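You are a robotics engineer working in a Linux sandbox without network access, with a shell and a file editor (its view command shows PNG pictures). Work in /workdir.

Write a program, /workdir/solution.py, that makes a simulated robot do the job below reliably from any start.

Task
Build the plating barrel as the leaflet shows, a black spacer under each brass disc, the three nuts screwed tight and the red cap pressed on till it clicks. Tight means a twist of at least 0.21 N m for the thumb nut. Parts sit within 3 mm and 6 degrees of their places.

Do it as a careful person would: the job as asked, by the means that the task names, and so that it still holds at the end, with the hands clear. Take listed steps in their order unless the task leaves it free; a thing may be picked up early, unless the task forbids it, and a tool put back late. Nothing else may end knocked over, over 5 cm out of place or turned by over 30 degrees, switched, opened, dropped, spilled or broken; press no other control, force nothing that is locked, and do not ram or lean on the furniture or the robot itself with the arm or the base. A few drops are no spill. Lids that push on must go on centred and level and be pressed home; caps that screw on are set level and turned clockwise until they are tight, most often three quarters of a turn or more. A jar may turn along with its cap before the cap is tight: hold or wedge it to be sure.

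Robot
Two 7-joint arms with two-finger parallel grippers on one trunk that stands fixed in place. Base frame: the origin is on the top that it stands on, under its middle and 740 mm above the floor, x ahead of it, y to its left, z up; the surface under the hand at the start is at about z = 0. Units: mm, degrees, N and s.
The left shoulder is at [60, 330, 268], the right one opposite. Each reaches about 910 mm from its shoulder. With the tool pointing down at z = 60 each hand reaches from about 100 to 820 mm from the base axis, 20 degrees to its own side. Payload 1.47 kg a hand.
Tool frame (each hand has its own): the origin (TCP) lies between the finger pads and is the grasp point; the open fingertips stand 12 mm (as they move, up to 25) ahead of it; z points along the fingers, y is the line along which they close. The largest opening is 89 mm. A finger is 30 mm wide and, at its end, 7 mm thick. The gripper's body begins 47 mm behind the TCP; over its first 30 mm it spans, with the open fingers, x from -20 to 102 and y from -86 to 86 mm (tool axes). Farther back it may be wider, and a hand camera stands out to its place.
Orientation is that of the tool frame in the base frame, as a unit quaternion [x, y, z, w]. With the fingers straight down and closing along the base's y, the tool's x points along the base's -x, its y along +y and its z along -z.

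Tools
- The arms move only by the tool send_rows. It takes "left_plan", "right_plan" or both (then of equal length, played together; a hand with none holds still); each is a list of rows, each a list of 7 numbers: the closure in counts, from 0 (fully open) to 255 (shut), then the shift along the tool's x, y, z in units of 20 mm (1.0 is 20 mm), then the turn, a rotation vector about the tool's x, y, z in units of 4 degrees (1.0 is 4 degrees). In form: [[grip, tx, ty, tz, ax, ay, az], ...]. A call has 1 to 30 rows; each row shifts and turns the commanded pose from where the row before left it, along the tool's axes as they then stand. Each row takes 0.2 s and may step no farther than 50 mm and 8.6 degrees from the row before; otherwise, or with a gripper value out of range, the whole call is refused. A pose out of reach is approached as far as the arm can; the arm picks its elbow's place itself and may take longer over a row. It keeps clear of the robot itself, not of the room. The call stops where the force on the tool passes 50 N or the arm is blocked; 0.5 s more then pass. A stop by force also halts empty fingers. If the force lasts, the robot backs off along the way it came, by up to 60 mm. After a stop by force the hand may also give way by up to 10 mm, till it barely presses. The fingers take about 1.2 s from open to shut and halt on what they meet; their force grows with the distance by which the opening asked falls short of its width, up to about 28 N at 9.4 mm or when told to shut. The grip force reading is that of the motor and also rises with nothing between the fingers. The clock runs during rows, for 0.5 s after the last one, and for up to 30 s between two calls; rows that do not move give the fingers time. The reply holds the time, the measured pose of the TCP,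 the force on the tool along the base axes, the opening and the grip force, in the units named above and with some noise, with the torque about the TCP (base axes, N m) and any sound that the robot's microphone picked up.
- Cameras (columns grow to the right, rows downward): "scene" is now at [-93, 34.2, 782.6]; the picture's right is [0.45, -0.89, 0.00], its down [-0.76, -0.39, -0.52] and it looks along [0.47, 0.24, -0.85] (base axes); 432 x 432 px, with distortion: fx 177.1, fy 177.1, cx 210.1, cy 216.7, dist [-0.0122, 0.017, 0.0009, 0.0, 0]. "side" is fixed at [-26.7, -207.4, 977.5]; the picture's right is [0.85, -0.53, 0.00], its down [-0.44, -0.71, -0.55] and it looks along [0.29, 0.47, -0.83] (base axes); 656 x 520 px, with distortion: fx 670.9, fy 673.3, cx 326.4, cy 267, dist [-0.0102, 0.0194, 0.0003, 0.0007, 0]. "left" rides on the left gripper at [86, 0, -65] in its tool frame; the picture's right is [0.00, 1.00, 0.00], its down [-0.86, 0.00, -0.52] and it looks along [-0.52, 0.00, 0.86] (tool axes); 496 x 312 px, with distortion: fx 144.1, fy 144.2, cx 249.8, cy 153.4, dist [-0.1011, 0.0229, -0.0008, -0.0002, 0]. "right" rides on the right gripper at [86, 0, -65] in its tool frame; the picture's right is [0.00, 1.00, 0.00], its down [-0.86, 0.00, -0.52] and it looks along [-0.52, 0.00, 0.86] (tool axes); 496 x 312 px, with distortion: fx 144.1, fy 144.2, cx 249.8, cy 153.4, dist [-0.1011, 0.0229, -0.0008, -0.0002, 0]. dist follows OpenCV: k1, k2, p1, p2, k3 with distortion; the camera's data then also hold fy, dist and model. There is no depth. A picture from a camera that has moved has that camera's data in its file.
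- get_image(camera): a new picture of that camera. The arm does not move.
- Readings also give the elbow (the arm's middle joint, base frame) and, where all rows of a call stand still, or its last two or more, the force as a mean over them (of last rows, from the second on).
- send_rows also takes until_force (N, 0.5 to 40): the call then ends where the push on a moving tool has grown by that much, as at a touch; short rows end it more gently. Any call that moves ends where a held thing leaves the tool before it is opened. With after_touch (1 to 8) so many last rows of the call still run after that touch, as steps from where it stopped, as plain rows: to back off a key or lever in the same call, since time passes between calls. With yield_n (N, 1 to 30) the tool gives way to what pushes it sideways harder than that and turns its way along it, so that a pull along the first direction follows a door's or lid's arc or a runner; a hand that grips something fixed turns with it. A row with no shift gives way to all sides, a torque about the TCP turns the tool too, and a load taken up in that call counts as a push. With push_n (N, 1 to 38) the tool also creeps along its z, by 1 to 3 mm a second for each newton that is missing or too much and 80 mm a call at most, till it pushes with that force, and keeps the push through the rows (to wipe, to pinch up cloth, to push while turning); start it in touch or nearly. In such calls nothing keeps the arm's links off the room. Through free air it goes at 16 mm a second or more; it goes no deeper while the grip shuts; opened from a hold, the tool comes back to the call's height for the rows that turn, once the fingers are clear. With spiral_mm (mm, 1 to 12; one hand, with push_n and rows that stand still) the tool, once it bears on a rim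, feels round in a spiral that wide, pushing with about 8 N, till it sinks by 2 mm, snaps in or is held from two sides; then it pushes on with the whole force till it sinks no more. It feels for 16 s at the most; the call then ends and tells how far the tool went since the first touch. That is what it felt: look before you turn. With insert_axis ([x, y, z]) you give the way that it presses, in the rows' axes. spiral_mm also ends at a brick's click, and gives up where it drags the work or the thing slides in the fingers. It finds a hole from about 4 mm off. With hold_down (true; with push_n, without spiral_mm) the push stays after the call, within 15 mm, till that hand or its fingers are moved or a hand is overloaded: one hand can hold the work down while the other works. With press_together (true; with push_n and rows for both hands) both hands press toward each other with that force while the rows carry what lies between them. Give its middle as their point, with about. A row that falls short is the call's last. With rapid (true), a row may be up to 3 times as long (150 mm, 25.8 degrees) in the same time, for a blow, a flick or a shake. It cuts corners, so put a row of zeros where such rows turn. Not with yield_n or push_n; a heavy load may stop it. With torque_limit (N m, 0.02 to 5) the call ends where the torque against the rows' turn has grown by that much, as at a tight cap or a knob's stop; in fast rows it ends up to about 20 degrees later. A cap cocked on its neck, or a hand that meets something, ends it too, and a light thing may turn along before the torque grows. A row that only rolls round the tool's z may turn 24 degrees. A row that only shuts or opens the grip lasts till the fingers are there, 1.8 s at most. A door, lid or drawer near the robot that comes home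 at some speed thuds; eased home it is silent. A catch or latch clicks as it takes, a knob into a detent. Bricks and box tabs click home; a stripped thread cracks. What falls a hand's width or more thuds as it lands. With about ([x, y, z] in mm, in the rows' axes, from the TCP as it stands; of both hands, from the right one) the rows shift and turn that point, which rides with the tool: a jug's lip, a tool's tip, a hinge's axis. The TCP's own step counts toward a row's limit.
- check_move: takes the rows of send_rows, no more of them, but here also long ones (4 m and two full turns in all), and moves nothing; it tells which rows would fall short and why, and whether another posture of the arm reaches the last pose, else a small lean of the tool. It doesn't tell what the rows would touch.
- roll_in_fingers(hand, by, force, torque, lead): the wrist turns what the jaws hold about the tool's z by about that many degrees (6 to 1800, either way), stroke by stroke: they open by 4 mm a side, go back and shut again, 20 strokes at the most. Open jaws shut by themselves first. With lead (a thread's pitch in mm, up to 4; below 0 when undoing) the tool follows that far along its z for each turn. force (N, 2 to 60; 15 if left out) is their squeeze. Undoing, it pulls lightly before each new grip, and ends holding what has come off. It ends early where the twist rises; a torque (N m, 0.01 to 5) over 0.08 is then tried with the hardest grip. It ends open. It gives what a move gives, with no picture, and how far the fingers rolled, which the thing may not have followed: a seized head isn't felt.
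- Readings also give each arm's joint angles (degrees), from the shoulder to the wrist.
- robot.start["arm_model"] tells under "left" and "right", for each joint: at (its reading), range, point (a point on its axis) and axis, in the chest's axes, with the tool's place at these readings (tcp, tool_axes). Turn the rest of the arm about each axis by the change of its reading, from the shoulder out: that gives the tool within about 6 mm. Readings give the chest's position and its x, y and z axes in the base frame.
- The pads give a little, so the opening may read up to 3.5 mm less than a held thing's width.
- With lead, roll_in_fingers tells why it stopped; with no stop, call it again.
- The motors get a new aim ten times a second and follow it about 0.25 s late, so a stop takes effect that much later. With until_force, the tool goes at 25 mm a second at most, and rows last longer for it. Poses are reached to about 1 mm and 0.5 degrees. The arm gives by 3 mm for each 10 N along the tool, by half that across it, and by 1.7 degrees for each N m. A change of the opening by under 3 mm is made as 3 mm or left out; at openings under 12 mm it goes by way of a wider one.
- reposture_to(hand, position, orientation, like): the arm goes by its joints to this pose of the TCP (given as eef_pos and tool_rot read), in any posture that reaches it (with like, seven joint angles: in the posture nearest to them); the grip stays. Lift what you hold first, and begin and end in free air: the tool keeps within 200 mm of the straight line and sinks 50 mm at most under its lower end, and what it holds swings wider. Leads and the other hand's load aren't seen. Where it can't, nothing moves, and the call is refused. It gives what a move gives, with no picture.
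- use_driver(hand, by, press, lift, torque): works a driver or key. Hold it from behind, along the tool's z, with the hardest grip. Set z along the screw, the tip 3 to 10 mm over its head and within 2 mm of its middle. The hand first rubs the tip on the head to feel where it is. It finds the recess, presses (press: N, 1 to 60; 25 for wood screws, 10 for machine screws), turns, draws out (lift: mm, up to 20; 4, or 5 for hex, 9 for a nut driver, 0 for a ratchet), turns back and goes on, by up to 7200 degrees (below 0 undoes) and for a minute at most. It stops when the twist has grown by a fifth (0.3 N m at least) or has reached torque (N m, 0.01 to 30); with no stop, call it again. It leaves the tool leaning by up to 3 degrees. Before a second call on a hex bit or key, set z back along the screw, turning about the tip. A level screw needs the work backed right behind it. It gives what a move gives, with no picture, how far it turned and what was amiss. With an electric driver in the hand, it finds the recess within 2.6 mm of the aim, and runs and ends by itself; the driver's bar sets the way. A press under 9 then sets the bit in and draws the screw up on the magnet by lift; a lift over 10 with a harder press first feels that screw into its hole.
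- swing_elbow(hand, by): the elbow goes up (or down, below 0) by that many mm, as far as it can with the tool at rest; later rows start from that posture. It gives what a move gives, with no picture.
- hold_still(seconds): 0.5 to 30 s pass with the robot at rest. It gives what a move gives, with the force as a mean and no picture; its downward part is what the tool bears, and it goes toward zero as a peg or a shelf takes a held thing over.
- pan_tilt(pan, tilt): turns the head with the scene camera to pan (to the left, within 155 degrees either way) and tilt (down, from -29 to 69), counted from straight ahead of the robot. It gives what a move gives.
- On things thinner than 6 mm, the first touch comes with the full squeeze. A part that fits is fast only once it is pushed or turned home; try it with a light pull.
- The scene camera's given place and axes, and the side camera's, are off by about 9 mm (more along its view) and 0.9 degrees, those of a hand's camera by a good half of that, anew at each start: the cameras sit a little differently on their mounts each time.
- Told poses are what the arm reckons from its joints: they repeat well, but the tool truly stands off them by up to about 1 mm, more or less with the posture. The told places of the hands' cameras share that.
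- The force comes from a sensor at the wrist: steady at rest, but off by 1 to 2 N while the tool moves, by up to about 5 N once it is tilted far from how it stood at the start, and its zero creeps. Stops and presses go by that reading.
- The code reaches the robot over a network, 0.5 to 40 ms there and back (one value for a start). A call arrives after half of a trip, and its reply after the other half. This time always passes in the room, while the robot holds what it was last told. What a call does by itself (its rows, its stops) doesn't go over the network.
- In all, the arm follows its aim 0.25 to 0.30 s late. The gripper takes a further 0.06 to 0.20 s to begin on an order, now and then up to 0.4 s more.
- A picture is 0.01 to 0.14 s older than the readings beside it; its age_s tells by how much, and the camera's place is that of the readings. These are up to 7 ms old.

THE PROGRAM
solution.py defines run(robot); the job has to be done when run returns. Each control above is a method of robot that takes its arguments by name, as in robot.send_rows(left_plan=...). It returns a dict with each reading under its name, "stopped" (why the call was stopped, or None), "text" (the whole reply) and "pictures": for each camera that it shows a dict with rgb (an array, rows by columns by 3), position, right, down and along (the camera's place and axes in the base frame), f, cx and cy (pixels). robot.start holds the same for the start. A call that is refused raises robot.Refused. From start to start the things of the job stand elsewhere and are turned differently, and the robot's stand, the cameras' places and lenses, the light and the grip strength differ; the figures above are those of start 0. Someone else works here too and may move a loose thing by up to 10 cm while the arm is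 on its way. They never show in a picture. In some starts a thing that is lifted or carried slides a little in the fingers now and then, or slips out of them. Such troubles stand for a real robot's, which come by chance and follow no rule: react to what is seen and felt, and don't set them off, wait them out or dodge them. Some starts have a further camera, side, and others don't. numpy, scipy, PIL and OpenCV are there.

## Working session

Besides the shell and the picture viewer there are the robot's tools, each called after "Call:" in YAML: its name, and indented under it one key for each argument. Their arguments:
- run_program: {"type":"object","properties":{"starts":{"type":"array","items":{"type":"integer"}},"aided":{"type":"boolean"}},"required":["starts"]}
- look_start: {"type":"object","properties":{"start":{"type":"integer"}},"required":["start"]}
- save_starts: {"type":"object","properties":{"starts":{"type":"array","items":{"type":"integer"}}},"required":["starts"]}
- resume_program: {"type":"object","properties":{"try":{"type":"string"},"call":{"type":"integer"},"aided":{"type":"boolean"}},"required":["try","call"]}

Start 0 reads:
time: 0.0
left_eef_pos: [376.1, 518.4, 295.4]
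left_tool_rot: [0.0, 1.0, 0.0, 0.0]
left_contact_force: [0.0, 0.0, 0.0]
left_torque: [0.0, 0.0, 0.0]
left_opening: 88.8
left_finger_force: 0.2
left_joint angles: [-35.6, -21.5, 4.1, 127.1, 1.6, 74.4, 147.7]
left_elbow: [13.9, 292.9, 559.9]
right_eef_pos: [461.6, 30.9, 312.8]
right_tool_rot: [0.001, 1.0, 0.0, -0.001]
right_contact_force: [0.0, 0.0, 0.0]
right_torque: [0.0, 0.0, 0.0]
right_opening: 88.8
right_finger_force: 0.2
right_joint angles: [36.3, 12.3, 6.5, 87.8, -1.4, 80.0, -137.0]
right_elbow: [147.9, -257.8, 542.8]
chest position: [-0.1, 0.0, 268.1]
chest axes: [[1.0, -0.0002, 0.0], [0.0002, 1.0, 0.0], [0.0, 0.0, 1.0]]
head pan, tilt: [27.1, 58.4]
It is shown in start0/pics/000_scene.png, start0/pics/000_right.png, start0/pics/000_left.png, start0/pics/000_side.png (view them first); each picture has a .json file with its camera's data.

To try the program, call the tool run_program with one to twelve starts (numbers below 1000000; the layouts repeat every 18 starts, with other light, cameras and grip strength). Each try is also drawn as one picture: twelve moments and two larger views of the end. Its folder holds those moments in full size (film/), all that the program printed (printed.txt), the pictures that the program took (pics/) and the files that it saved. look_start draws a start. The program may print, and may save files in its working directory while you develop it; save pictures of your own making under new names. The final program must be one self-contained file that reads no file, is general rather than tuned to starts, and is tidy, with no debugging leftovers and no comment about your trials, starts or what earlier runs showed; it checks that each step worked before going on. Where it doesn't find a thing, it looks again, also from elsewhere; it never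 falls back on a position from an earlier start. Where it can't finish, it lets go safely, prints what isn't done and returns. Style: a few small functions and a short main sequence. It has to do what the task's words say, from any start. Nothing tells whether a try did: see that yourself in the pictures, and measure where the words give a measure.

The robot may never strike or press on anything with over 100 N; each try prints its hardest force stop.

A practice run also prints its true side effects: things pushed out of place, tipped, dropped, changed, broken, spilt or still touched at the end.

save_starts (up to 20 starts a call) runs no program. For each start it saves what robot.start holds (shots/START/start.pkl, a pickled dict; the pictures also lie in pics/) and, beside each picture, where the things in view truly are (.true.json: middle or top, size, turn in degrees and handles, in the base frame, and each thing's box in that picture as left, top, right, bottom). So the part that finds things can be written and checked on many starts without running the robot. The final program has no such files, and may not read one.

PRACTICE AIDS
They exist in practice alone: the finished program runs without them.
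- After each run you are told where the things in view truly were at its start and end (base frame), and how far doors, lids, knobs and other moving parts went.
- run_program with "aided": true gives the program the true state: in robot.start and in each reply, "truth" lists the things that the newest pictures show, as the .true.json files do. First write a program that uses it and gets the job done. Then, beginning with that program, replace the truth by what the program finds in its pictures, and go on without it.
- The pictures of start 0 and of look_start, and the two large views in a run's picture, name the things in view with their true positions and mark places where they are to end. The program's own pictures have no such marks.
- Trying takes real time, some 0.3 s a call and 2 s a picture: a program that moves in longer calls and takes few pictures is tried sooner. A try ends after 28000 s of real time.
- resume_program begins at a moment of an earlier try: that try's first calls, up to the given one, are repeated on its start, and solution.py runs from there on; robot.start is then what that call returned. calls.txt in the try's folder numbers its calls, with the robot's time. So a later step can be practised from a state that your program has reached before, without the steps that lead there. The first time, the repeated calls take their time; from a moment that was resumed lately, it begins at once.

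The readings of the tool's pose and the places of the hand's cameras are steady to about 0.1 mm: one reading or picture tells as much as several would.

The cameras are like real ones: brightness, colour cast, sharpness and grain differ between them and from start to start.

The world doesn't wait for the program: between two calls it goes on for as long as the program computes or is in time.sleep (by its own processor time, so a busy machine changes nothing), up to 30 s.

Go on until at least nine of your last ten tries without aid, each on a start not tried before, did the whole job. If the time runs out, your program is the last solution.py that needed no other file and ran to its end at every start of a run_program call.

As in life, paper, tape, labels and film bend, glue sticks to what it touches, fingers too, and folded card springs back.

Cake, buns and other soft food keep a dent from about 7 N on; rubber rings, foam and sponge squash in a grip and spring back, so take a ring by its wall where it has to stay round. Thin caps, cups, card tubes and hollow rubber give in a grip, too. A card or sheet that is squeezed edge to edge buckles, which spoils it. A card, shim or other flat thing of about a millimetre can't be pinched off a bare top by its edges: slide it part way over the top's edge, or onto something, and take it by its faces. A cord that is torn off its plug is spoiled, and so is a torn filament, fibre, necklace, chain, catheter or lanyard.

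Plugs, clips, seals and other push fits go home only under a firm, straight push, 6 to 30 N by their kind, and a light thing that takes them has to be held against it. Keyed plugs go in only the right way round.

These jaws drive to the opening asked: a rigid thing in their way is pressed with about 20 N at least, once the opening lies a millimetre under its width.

```bash
cd /workdir; ls -laR . | head -60; cat start0/pics/*.json
```

```text
.:
total 16
drwxr-xr-x  4 agent agent 4096 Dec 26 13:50 .
drwxr-xr-x 22 root  root  4096 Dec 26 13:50 ..
drwxr-xr-x  2 agent agent 4096 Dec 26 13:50 pics
drwxr-xr-x  3 agent agent 4096 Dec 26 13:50 start0

./pics:
total 8
drwxr-xr-x 2 agent agent 4096 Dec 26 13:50 .
drwxr-xr-x 4 agent agent 4096 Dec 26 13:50 ..

./start0:
total 12
drwxr-xr-x 3 agent agent 4096 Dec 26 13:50 .
drwxr-xr-x 4 agent agent 4096 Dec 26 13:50 ..
drwxr-xr-x 2 agent agent 4096 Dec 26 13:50 pics

./start0/pics:
total 1168
drwxr-xr-x 2 agent agent   4096 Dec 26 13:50 .
drwxr-xr-x 3 agent agent   4096 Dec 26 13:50 ..
-rw-r--r-- 1 agent agent    270 Jan  1  1970 000_left.json
-rw-r--r-- 1 agent agent 219392 Jan  1  1970 000_left.png
-rw-r--r-- 1 agent agent    272 Jan  1  1970 000_right.json
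-rw-r--r-- 1 agent agent 217921 Jan  1  1970 000_right.png
-rw-r--r-- 1 agent agent    268 Jan  1  1970 000_scene.json
-rw-r--r-- 1 agent agent 243720 Jan  1  1970 000_scene.png
-rw-r--r-- 1 agent agent    273 Jan  1  1970 000_side.json
-rw-r--r-- 1 agent agent 482752 Jan  1  1970 000_side.png
{"position": [289.9, 518.7, 361.1], "right": [0.0021, 1.0, 0.0002], "down": [0.8566, -0.002, 0.516], "along": [0.516, -0.0009, -0.8566], "f": 144.1, "cx": 249.8, "cy": 153.4, "fy": 144.2, "dist": [-0.1011, 0.0229, -0.0008, -0.0002, 0], "model": "radial", "age_s": 0.038}{"position": [375.5, 30.9, 377.5], "right": [0.0031, 1.0, 0.0001], "down": [0.8569, -0.0027, 0.5155], "along": [0.5155, -0.0016, -0.8569], "f": 144.1, "cx": 249.8, "cy": 153.4, "fy": 144.2, "dist": [-0.1011, 0.0229, -0.0008, -0.0002, 0], "model": "radial", "age_s": 0.021}{"position": [-93.0, 34.2, 782.6], "right": [0.4547, -0.8906, 0.0], "down": [-0.7582, -0.3871, -0.5247], "along": [0.4673, 0.2386, -0.8513], "f": 177.1, "cx": 210.1, "cy": 216.7, "fy": 177.1, "dist": [-0.0122, 0.017, 0.0009, 0.0, 0], "model": "radial", "age_s": 0.028}{"position": [-26.7, -207.4, 977.5], "right": [0.846, -0.5332, 0.0], "down": [-0.4445, -0.7051, -0.5525], "along": [0.2946, 0.4674, -0.8335], "f": 670.9, "cx": 326.4, "cy": 267.0, "fy": 673.3, "dist": [-0.0102, 0.0194, 0.0003, 0.0007, 0], "model": "radial", "age_s": 0.019}
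```

View /workdir/start0/pics/000_scene.png

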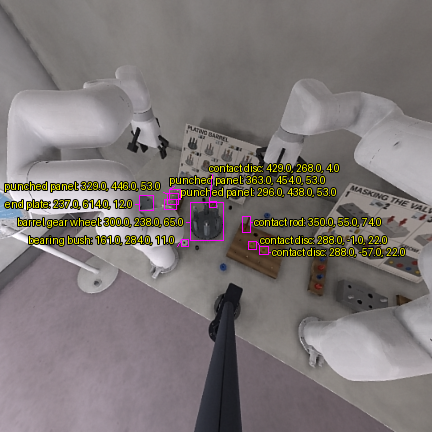

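View /workdir/start0/pics/000_right.png

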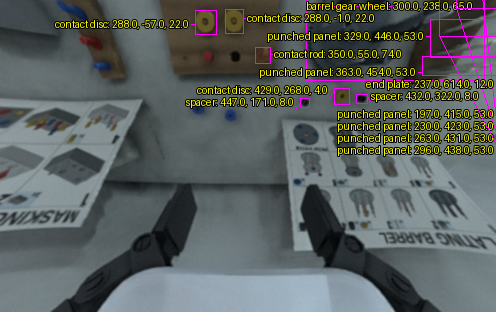

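View /workdir/start0/pics/000_left.png

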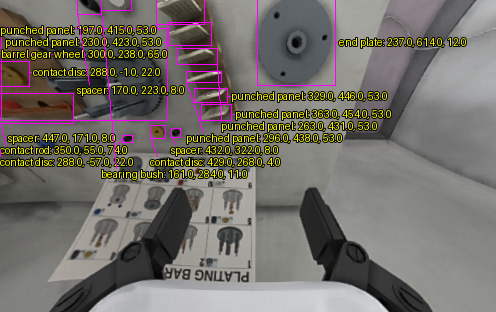

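View /workdir/start0/pics/000_side.png

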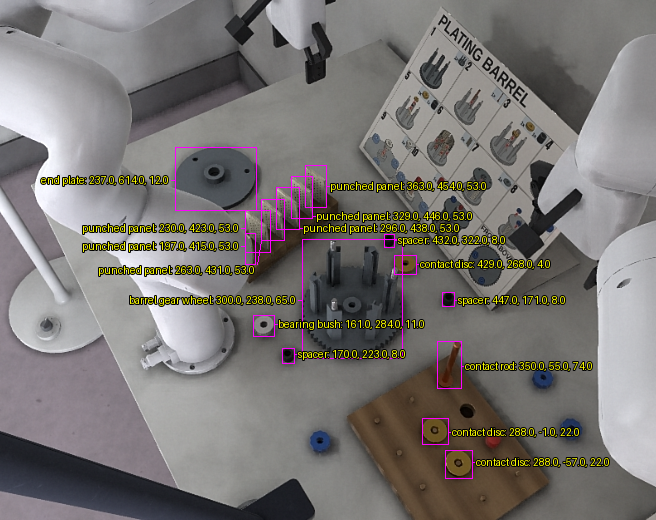

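Call:
save_starts:
  starts: [0,1,2,3,4,5,6,7,8,9,10,11,12,13,14,15,16,17]

```text
shots/0: start.pkl, pics/000_scene.true.json, pics/000_right.true.json, pics/000_left.true.json, pics/000_side.true.json
shots/1: start.pkl, pics/000_scene.true.json, pics/000_right.true.json, pics/000_left.true.json, pics/000_side.true.json
shots/2: start.pkl, pics/000_scene.true.json, pics/000_right.true.json, pics/000_left.true.json, pics/000_side.true.json
shots/3: start.pkl, pics/000_scene.true.json, pics/000_right.true.json, pics/000_left.true.json, pics/000_side.true.json
shots/4: start.pkl, pics/000_scene.true.json, pics/000_right.true.json, pics/000_left.true.json, pics/000_side.true.json
shots/5: start.pkl, pics/000_scene.true.json, pics/000_right.true.json, pics/000_left.true.json, pics/000_side.true.json
shots/6: start.pkl, pics/000_scene.true.json, pics/000_right.true.json, pics/000_left.true.json, pics/000_side.true.json
shots/7: start.pkl, pics/000_scene.true.json, pics/000_right.true.json, pics/000_left.true.json, pics/000_side.true.json
shots/8: start.pkl, pics/000_scene.true.json, pics/000_right.true.json, pics/000_left.true.json, pics/000_side.true.json
shots/9: start.pkl, pics/000_scene.true.json, pics/000_right.true.json, pics/000_left.true.json, pics/000_side.true.json
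shots/10: start.pkl, pics/000_scene.true.json, pics/000_right.true.json, pics/000_left.true.json, pics/000_side.true.json
shots/11: start.pkl, pics/000_scene.true.json, pics/000_right.true.json, pics/000_left.true.json, pics/000_side.true.json
shots/12: start.pkl, pics/000_scene.true.json, pics/000_right.true.json, pics/000_left.true.json, pics/000_side.true.json
shots/13: start.pkl, pics/000_scene.true.json, pics/000_right.true.json, pics/000_left.true.json, pics/000_side.true.json
shots/14: start.pkl, pics/000_scene.true.json, pics/000_right.true.json, pics/000_left.true.json, pics/000_side.true.json
shots/15: start.pkl, pics/000_scene.true.json, pics/000_right.true.json, pics/000_left.true.json, pics/000_side.true.json
shots/16: start.pkl, pics/000_scene.true.json, pics/000_right.true.json, pics/000_left.true.json, pics/000_side.true.json
shots/17: start.pkl, pics/000_scene.true.json, pics/000_right.true.json, pics/000_left.true.json, pics/000_side.true.json
```

```bash
cd /workdir; nproc; free -g; python3 -c "import cv2, numpy, scipy; print(cv2.__version__, numpy.__version__, scipy.__version__)"; python3 --version; pip list 2>/dev/null | head -50
```

```text
2
               total        used        free      shared  buff/cache   available
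Mem:               3           0           3           0           0           3
Swap:              0           0           0
4.12.0 2.3.5 1.16.1
Python 3.13.15
```

```bash
cd /workdir; ls -R shots/0; python3 -c "
import pickle, json
s=pickle.load(open('shots/0/start.pkl','rb'))
for k,v in s.items():
    if k=='pictures':
        for c,p in v.items(): print(c,{a:(b.shape if hasattr(b,'shape') and b.ndim>1 else b) for a,b in p.items()})
    else: print(k,':',v)
"; cat shots/0/pics/000_side.true.json; echo; cat shots/0/pics/000_scene.true.json
```

```text
shots/0:
pics
start.pkl

shots/0/pics:
000_left.json
000_left.png
000_left.true.json
000_right.json
000_right.png
000_right.true.json
000_scene.json
000_scene.png
000_scene.true.json
000_side.json
000_side.png
000_side.true.json
stopped : None
text : time: 0.0
left_eef_pos: [376.1, 518.4, 295.4]
left_tool_rot: [0.0, 1.0, 0.0, 0.0]
left_contact_force: [0.0, 0.0, 0.0]
left_torque: [0.0, 0.0, 0.0]
left_opening: 88.8
left_finger_force: 0.2
left_joint angles: [-35.6, -21.5, 4.1, 127.1, 1.6, 74.4, 147.7]
left_elbow: [13.9, 292.9, 559.9]
right_eef_pos: [461.6, 30.9, 312.8]
right_tool_rot: [0.001, 1.0, 0.0, -0.001]
right_contact_force: [0.0, 0.0, 0.0]
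right_torque: [0.0, 0.0, 0.0]
right_opening: 88.8
right_finger_force: 0.2
right_joint angles: [36.3, 12.3, 6.5, 87.8, -1.4, 80.0, -137.0]
right_elbow: [147.9, -257.8, 542.8]
chest position: [-0.1, 0.0, 268.1]
chest axes: [[1.0, -0.0002, 0.0], [0.0002, 1.0, 0.0], [0.0, 0.0, 1.0]]
head pan, tilt: [27.1, 58.4]
time : 0.0
left_eef_pos : [376.1, 518.4, 295.4]
left_tool_rot : [0.0, 1.0, 0.0, 0.0]
left_contact_force : [0.0, 0.0, 0.0]
left_torque : [0.0, 0.0, 0.0]
left_opening : 88.8
left_finger_force : 0.2
left_joint angles : [-35.6, -21.5, 4.1, 127.1, 1.6, 74.4, 147.7]
left_elbow : [13.9, 292.9, 559.9]
right_eef_pos : [461.6, 30.9, 312.8]
right_tool_rot : [0.001, 1.0, 0.0, -0.001]
right_contact_force : [0.0, 0.0, 0.0]
right_torque : [0.0, 0.0, 0.0]
right_opening : 88.8
right_finger_force : 0.2
right_joint angles : [36.3, 12.3, 6.5, 87.8, -1.4, 80.0, -137.0]
right_elbow : [147.9, -257.8, 542.8]
chest position : [-0.1, 0.0, 268.1]
chest axes : [[1.0, -0.0002, 0.0], [0.0002, 1.0, 0.0], [0.0, 0.0, 1.0]]
head pan, tilt : [27.1, 58.4]
scene {'position': array([-93. ,  34.2, 782.6]), 'right': array([ 0.4547, -0.8906,  0.    ]), 'down': array([-0.7582, -0.3871, -0.5247]), 'along': array([ 0.4673,  0.2386, -0.8513]), 'f': 177.1, 'cx': 210.1, 'cy': 216.7, 'fy': 177.1, 'dist': array([-0.0122,  0.017 ,  0.0009,  0.    ,  0.    ]), 'model': 'radial', 'age_s': 0.028, 'rgb': (432, 432, 3)}
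right {'position': array([375.5,  30.9, 377.5]), 'right': array([3.1e-03, 1.0e+00, 1.0e-04]), 'down': array([ 0.8569, -0.0027,  0.5155]), 'along': array([ 0.5155, -0.0016, -0.8569]), 'f': 144.1, 'cx': 249.8, 'cy': 153.4, 'fy': 144.2, 'dist': array([-0.1011,  0.0229, -0.0008, -0.0002,  0.    ]), 'model': 'radial', 'age_s': 0.021, 'rgb': (312, 496, 3)}
left {'position': array([289.9, 518.7, 361.1]), 'right': array([2.1e-03, 1.0e+00, 2.0e-04]), 'down': array([ 0.8566, -0.002 ,  0.516 ]), 'along': array([ 0.516 , -0.0009, -0.8566]), 'f': 144.1, 'cx': 249.8, 'cy': 153.4, 'fy': 144.2, 'dist': array([-0.1011,  0.0229, -0.0008, -0.0002,  0.    ]), 'model': 'radial', 'age_s': 0.038, 'rgb': (312, 496, 3)}
side {'position': array([ -26.7, -207.4,  977.5]), 'right': array([ 0.846 , -0.5332,  0.    ]), 'down': array([-0.4445, -0.7051, -0.5525]), 'along': array([ 0.2946,  0.4674, -0.8335]), 'f': 670.9, 'cx': 326.4, 'cy': 267.0, 'fy': 673.3, 'dist': array([-0.0102,  0.0194,  0.0003,  0.0007,  0.    ]), 'model': 'radial', 'age_s': 0.019, 'rgb': (520, 656, 3)}
arm_model : {'left': {'at': [-35.64, -21.54, 4.07, 127.11, 1.56, 74.43, 147.71], 'range': [[-175.0, 175.0], [-116.0, 118.0], [-175.0, 175.0], [-3.0, 181.0], [-175.0, 175.0], [-95.0, 178.0], [-175.0, 175.0]], 'point': [[60.0, 330.0, 0.0], [60.0, 330.0, 0.0], [-27.4, 267.3, 272.6], [14.3, 292.7, 291.8], [312.0, 478.2, 274.2], [312.0, 478.2, 274.2], [376.2, 518.7, 177.2]], 'axis': [[0.0, 0.0, -1.0], [-0.5827, 0.8127, 0.0], [0.2984, 0.214, -0.9302], [-0.5276, 0.8491, 0.0261], [-0.8143, -0.5143, 0.2692], [-0.534, 0.8455, -0.0002], [0.0005, 0.0006, 1.0]], 'slides': [False, False, False, False, False, False, False], 'tcp': [376.1, 518.6, 27.4], 'tool_axes': [[-1.0, 0.0002, 0.0005], [0.0002, 1.0, -0.0006], [-0.0005, -0.0006, -1.0]]}, 'right':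 {'at': [36.28, 12.33, 6.54, 87.8, -1.38, 80.03, -137.01], 'range': [[-175.0, 175.0], [-116.0, 118.0], [-175.0, 175.0], [-3.0, 181.0], [-175.0, 175.0], [-95.0, 178.0], [-175.0, 175.0]], 'point': [[60.0, -330.0, 0.0], [60.0, -330.0, 0.0], [110.4, -293.0, 286.3], [148.0, -258.0, 275.1], [406.1, -20.5, 291.7], [406.1, -20.5, 291.7], [461.6, 31.2, 194.6]], 'axis': [[0.0, 0.0, 1.0], [-0.5918, 0.8061, 0.0], [0.1721, 0.1263, 0.977], [-0.6776, 0.735, 0.0243], [0.7211, 0.6706, -0.1744], [-0.6809, 0.7323, 0.0006], [-0.0013, -0.0004, -1.0]], 'slides': [False, False, False, False, False, False, False], 'tcp': [461.4, 31.1, 44.8], 'tool_axes': [[-1.0, 0.0013, 0.0013], [0.0013, 1.0, -0.0004], [-0.0013, -0.0004, -1.0]]}}
{"time_s": 0.0, "things": [{"name": "barrel gear wheel", "centre": [300.0, 238.0, 65.0], "size": [162.0, 161.0, 131.0], "yaw": -91.0, "tilt": 0, "foot_top_z": [0.0, 131.0], "box": [302, 239, 402, 358]}, {"name": "punched panel", "centre": [197.0, 415.0, 53.0], "size": [48.0, 5.0, 90.0], "yaw": -77.0, "tilt": 0, "foot_top_z": [8.0, 98.0], "box": [245, 233, 255, 264]}, {"name": "punched panel", "centre": [230.0, 423.0, 53.0], "size": [48.0, 5.0, 90.0], "yaw": -77.0, "tilt": 0, "foot_top_z": [8.0, 98.0], "box": [245, 210, 270, 252]}, {"name": "punched panel", "centre": [263.0, 431.0, 53.0], "size": [48.0, 5.0, 90.0], "yaw": -77.0, "tilt": 0, "foot_top_z": [8.0, 98.0], "box": [261, 199, 284, 240]}, {"name": "punched panel", "centre": [296.0, 438.0, 53.0], "size": [48.0, 5.0, 90.0], "yaw": -77.0, "tilt": 0, "foot_top_z": [8.0, 98.0], "box": [276, 187, 299, 229]}, {"name": "punched panel", "centre": [329.0, 446.0, 53.0], "size": [48.0, 5.0, 90.0], "yaw": -77.0, "tilt": 0, "foot_top_z": [8.0, 98.0], "box": [291, 176, 312, 218]}, {"name": "punched panel", "centre": [363.0, 454.0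, 53.0], "size": [48.0, 5.0, 90.0], "yaw": -77.0, "tilt": 0, "foot_top_z": [8.0, 98.0], "box": [305, 165, 326, 207]}, {"name": "contact rod", "centre": [350.0, 55.0, 74.0], "size": [24.0, 24.0, 131.0], "yaw": -90.0, "tilt": 0, "foot_top_z": [9.0, 140.0], "box": [437, 341, 461, 388]}, {"name": "spacer", "centre": [432.0, 322.0, 8.0], "size": [18.0, 18.0, 16.0], "yaw": -93.0, "tilt": 0, "foot_top_z": [0.0, 16.0], "box": [384, 234, 394, 247]}, {"name": "contact disc", "centre": [429.0, 268.0, 4.0], "size": [36.0, 36.0, 8.0], "yaw": -123.0, "tilt": 0, "foot_top_z": [0.0, 8.0], "box": [394, 255, 416, 274]}, {"name": "spacer", "centre": [447.0, 171.0, 8.0], "size": [18.0, 18.0, 16.0], "yaw": 116.0, "tilt": 0, "foot_top_z": [0.0, 16.0], "box": [442, 292, 454, 306]}, {"name": "contact disc", "centre": [288.0, -1.0, 22.0], "size": [36.0, 36.0, 8.0], "yaw": -90.0, "tilt": 0, "foot_top_z": [18.0, 26.0], "box": [422, 418, 448, 444]}, {"name": "spacer", "centre": [170.0, 223.0, 8.0], "size": [18.0, 18.0, 16.0], "yaw": -7.0, "tilt": 0, "foot_top_z": [0.0, 16.0], "box": [282, 348, 294, 363]}, {"name": "contact disc", "centre": [288.0, -57.0, 22.0], "size": [36.0, 36.0, 8.0], "yaw": -90.0, "tilt": 0, "foot_top_z": [18.0, 26.0], "box": [445, 450, 472, 478]}, {"name": "end plate", "centre": [237.0, 614.0, 12.0], "size": [152.0, 152.0, 24.0], "yaw": 161.0, "tilt": 0, "foot_top_z": [0.0, 24.0], "box": [175, 147, 256, 210]}, {"name": "bearing bush", "centre": [161.0, 284.0, 11.0], "size": [32.0, 32.0, 22.0], "yaw": -16.0, "tilt": 0, "foot_top_z": [0.0, 22.0], "box": [253, 315, 274, 336]}]}
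{"time_s": 0.0, "things": [{"name": "barrel gear wheel", "centre": [300.0, 238.0, 65.0], "size": [162.0, 161.0, 131.0], "yaw": -91.0, "tilt": 0, "foot_top_z": [0.0, 131.0], "box": [190, 202, 223, 240]}, {"name": "punched panel", "centre": [197.0, 415.0, 53.0], "size": [48.0, 5.0, 90.0], "yaw": -77.0, "tilt": 0, "foot_top_z": [8.0, 98.0]}, {"name": "punched panel", "centre": [230.0, 423.0, 53.0], "size": [48.0, 5.0, 90.0], "yaw": -77.0, "tilt": 0, "foot_top_z": [8.0, 98.0]}, {"name": "punched panel", "centre": [263.0, 431.0, 53.0], "size": [48.0, 5.0, 90.0], "yaw": -77.0, "tilt": 0, "foot_top_z": [8.0, 98.0]}, {"name": "punched panel", "centre": [296.0, 438.0, 53.0], "size": [48.0, 5.0, 90.0], "yaw": -77.0, "tilt": 0, "foot_top_z": [8.0, 98.0], "box": [164, 199, 176, 209]}, {"name": "punched panel", "centre": [329.0, 446.0, 53.0], "size": [48.0, 5.0, 90.0], "yaw": -77.0, "tilt": 0, "foot_top_z": [8.0, 98.0], "box": [167, 193, 178, 204]}, {"name": "punched panel", "centre": [363.0, 454.0, 53.0], "size": [48.0, 5.0, 90.0], "yaw": -77.0, "tilt": 0, "foot_top_z": [8.0, 98.0], "box": [169, 189, 180, 199]}, {"name": "contact rod", "centre": [350.0, 55.0, 74.0], "size": [24.0, 24.0, 131.0], "yaw": -90.0, "tilt": 0, "foot_top_z": [9.0, 140.0], "box": [242, 216, 250, 232]}, {"name": "spacer", "centre": [432.0, 322.0, 8.0], "size": [18.0, 18.0, 16.0], "yaw": -93.0, "tilt": 0, "foot_top_z": [0.0, 16.0]}, {"name": "contact disc", "centre": [429.0, 268.0, 4.0], "size": [36.0, 36.0, 8.0], "yaw": -123.0, "tilt": 0, "foot_top_z": [0.0, 8.0], "box": [209, 201, 216, 207]}, {"name": "spacer", "centre": [447.0, 171.0, 8.0], "size": [18.0, 18.0, 16.0], "yaw": 116.0, "tilt": 0, "foot_top_z": [0.0, 16.0]}, {"name": "contact disc", "centre": [288.0, -1.0, 22.0], "size": [36.0, 36.0, 8.0], "yaw":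 -90.0, "tilt": 0, "foot_top_z": [18.0, 26.0], "box": [248, 241, 256, 249]}, {"name": "spacer", "centre": [170.0, 223.0, 8.0], "size": [18.0, 18.0, 16.0], "yaw": -7.0, "tilt": 0, "foot_top_z": [0.0, 16.0]}, {"name": "contact disc", "centre": [288.0, -57.0, 22.0], "size": [36.0, 36.0, 8.0], "yaw": -90.0, "tilt": 0, "foot_top_z": [18.0, 26.0], "box": [259, 246, 268, 254]}, {"name": "end plate", "centre": [237.0, 614.0, 12.0], "size": [152.0, 152.0, 24.0], "yaw": 161.0, "tilt": 0, "foot_top_z": [0.0, 24.0], "box": [139, 195, 153, 210]}, {"name": "bearing bush", "centre": [161.0, 284.0, 11.0], "size": [32.0, 32.0, 22.0], "yaw": -16.0, "tilt": 0, "foot_top_z": [0.0, 22.0], "box": [181, 239, 188, 246]}]}
```

```bash
cd /workdir; mkdir -p view; cat > mont.py <<'E'
import pickle,sys,cv2,numpy as np
ims=[]
for i in range(18):
    s=pickle.load(open(f'shots/{i}/start.pkl','rb'))
    print(i,list(s['pictures']),s['left_eef_pos'],s['right_eef_pos'],s['head pan, tilt'],s['chest position'], s['left_tool_rot'], s['right_tool_rot'])
    if 'side' in s['pictures']:
        im=s['pictures']['side']['rgb'].copy()
        cv2.putText(im,str(i),(10,30),0,1,(255,0,0),2)
        ims.append(im)
print([i.shape for i in ims])
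for k in range(0,len(ims),4):
    g=[cv2.resize(x,(656,520)) for x in ims[k:k+4]]
    while len(g)<4: g.append(np.zeros_like(g[0]))
    cv2.imwrite(f'view/side{k//4}.png',np.vstack([np.hstack(g[:2]),np.hstack(g[2:])])[:,:,::-1])
s=pickle.load(open('shots/0/start.pkl','rb'))
im=s['pictures']['side']['rgb']
cv2.imwrite('view/leaf0.png',cv2.resize(im[0:320,340:656],None,fx=4,fy=4,interpolation=cv2.INTER_CUBIC)[:,:,::-1])
E
python3 mont.py
```

```text
0 ['scene', 'right', 'left', 'side'] [376.1, 518.4, 295.4] [461.6, 30.9, 312.8] [27.1, 58.4] [-0.1, 0.0, 268.1] [0.0, 1.0, 0.0, 0.0] [0.001, 1.0, 0.0, -0.001]
1 ['scene', 'right', 'left', 'side'] [68.5, 730.4, 302.2] [389.9, 40.9, 350.9] [35.5, 56.5] [0.1, 0.1, 268.1] [0.0, 1.0, 0.0, 0.0] [0.0, 1.0, -0.001, 0.0]
2 ['scene', 'right', 'left', 'side'] [402.9, 350.9, 312.3] [462.9, -2.4, 361.1] [19.3, 60.2] [-0.1, 0.0, 268.0] [0.0, 1.0, 0.0, 0.0] [0.0, 1.0, 0.0, 0.0]
3 ['scene', 'right', 'left', 'side'] [374.8, 114.3, 352.5] [373.7, -272.8, 348.8] [12.8, 64.4] [0.0, 0.0, 267.8] [0.0, 1.0, 0.0, 0.0] [0.0, 1.0, 0.001, 0.0]
4 ['scene', 'right', 'left', 'side'] [434.0, 160.7, 270.9] [340.0, -193.4, 338.9] [11.2, 66.0] [0.1, -0.1, 268.1] [0.001, 1.0, 0.0, 0.0] [0.0, 1.0, 0.0, -0.001]
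5 ['scene', 'right', 'left', 'side'] [395.0, 241.2, 300.9] [384.4, -71.8, 303.1] [19.6, 63.3] [0.1, -0.1, 268.0] [-0.001, 1.0, 0.0, 0.001] [-0.001, 1.0, 0.0, 0.0]
6 ['scene', 'right', 'left', 'side'] [443.7, 131.9, 277.7] [558.6, -347.1, 256.7] [17.4, 62.3] [0.1, 0.1, 267.9] [0.0, 1.0, 0.0, 0.0] [0.001, 1.0, 0.0, 0.0]
7 ['scene', 'right', 'left', 'side'] [377.4, 105.3, 347.4] [389.7, -249.9, 282.7] [6.1, 64.5] [-0.1, 0.1, 267.9] [0.0, 1.0, 0.0, 0.0] [0.0, 1.0, 0.0, 0.0]
8 ['scene', 'right', 'left', 'side'] [395.3, 240.8, 330.3] [378.4, -99.5, 315.8] [13.2, 59.7] [0.0, -0.0, 268.2] [0.0, 1.0, 0.0, 0.001] [0.001, 1.0, 0.0, 0.0]
9 ['scene', 'right', 'left', 'side'] [395.7, 400.4, 356.6] [390.4, 33.2, 314.2] [28.2, 61.8] [0.1, -0.2, 268.0] [-0.001, 1.0, 0.0, 0.0] [0.002, 1.0, -0.001, 0.0]
10 ['scene', 'right', 'left', 'side'] [351.2, 300.9, 331.4] [462.8, -5.5, 346.6] [19.1, 61.6] [0.0, -0.1, 268.1] [0.0, 1.0, 0.0, 0.0] [0.0, 1.0, 0.0, 0.0]
11 ['scene', 'right', 'left', 'side'] [365.8, 140.6, 307.8] [406.5, -221.0, 291.7] [6.4, 61.3] [-0.1, -0.0, 268.1] [0.0, 1.0, 0.0, 0.0] [0.001, 1.0, 0.0, 0.001]
12 ['scene', 'right', 'left', 'side'] [416.1, 447.8, 332.0] [386.6, 59.8, 316.7] [22.5, 66.2] [0.0, 0.0, 268.1] [0.0, 1.0, -0.001, 0.0] [0.0, 1.0, 0.0, 0.0]
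13 ['scene', 'right', 'left', 'side'] [462.9, -4.5, 346.9] [389.8, -508.5, 300.1] [-15.3, 63.0] [-0.2, 0.1, 267.9] [0.001, 1.0, 0.0, 0.001] [0.0, 1.0, 0.001, 0.0]
14 ['scene', 'right', 'left', 'side'] [461.5, -39.5, 233.9] [438.7, -467.1, 280.0] [-13.6, 63.5] [0.1, 0.1, 267.9] [0.001, 1.0, -0.001, 0.001] [0.0, 1.0, 0.0, 0.0]
15 ['scene', 'right', 'left', 'side'] [369.3, 522.4, 363.0] [462.0, 22.0, 307.9] [29.4, 62.4] [-0.1, 0.0, 267.9] [0.0, 1.0, 0.0, 0.0] [0.0, 1.0, 0.0, 0.0]
16 ['scene', 'right', 'left', 'side'] [422.1, 190.4, 280.9] [428.4, -175.0, 282.7] [14.2, 62.5] [-0.0, -0.0, 267.9] [-0.001, 1.0, 0.0, 0.0] [-0.001, 1.0, -0.001, 0.0]
17 ['scene', 'right', 'left', 'side'] [425.1, 480.0, 275.5] [388.2, 50.2, 358.6] [37.4, 62.7] [0.1, -0.0, 268.1] [-0.003, 1.0, -0.001, -0.002] [0.001, 1.0, 0.001, 0.0]
[(520, 656, 3), (520, 656, 3), (520, 656, 3), (520, 656, 3), (520, 656, 3), (520, 656, 3), (520, 656, 3), (520, 656, 3), (520, 656, 3), (520, 656, 3), (520, 656, 3), (520, 656, 3), (520, 656, 3), (520, 656, 3), (520, 656, 3), (520, 656, 3), (520, 656, 3), (520, 656, 3)]
```

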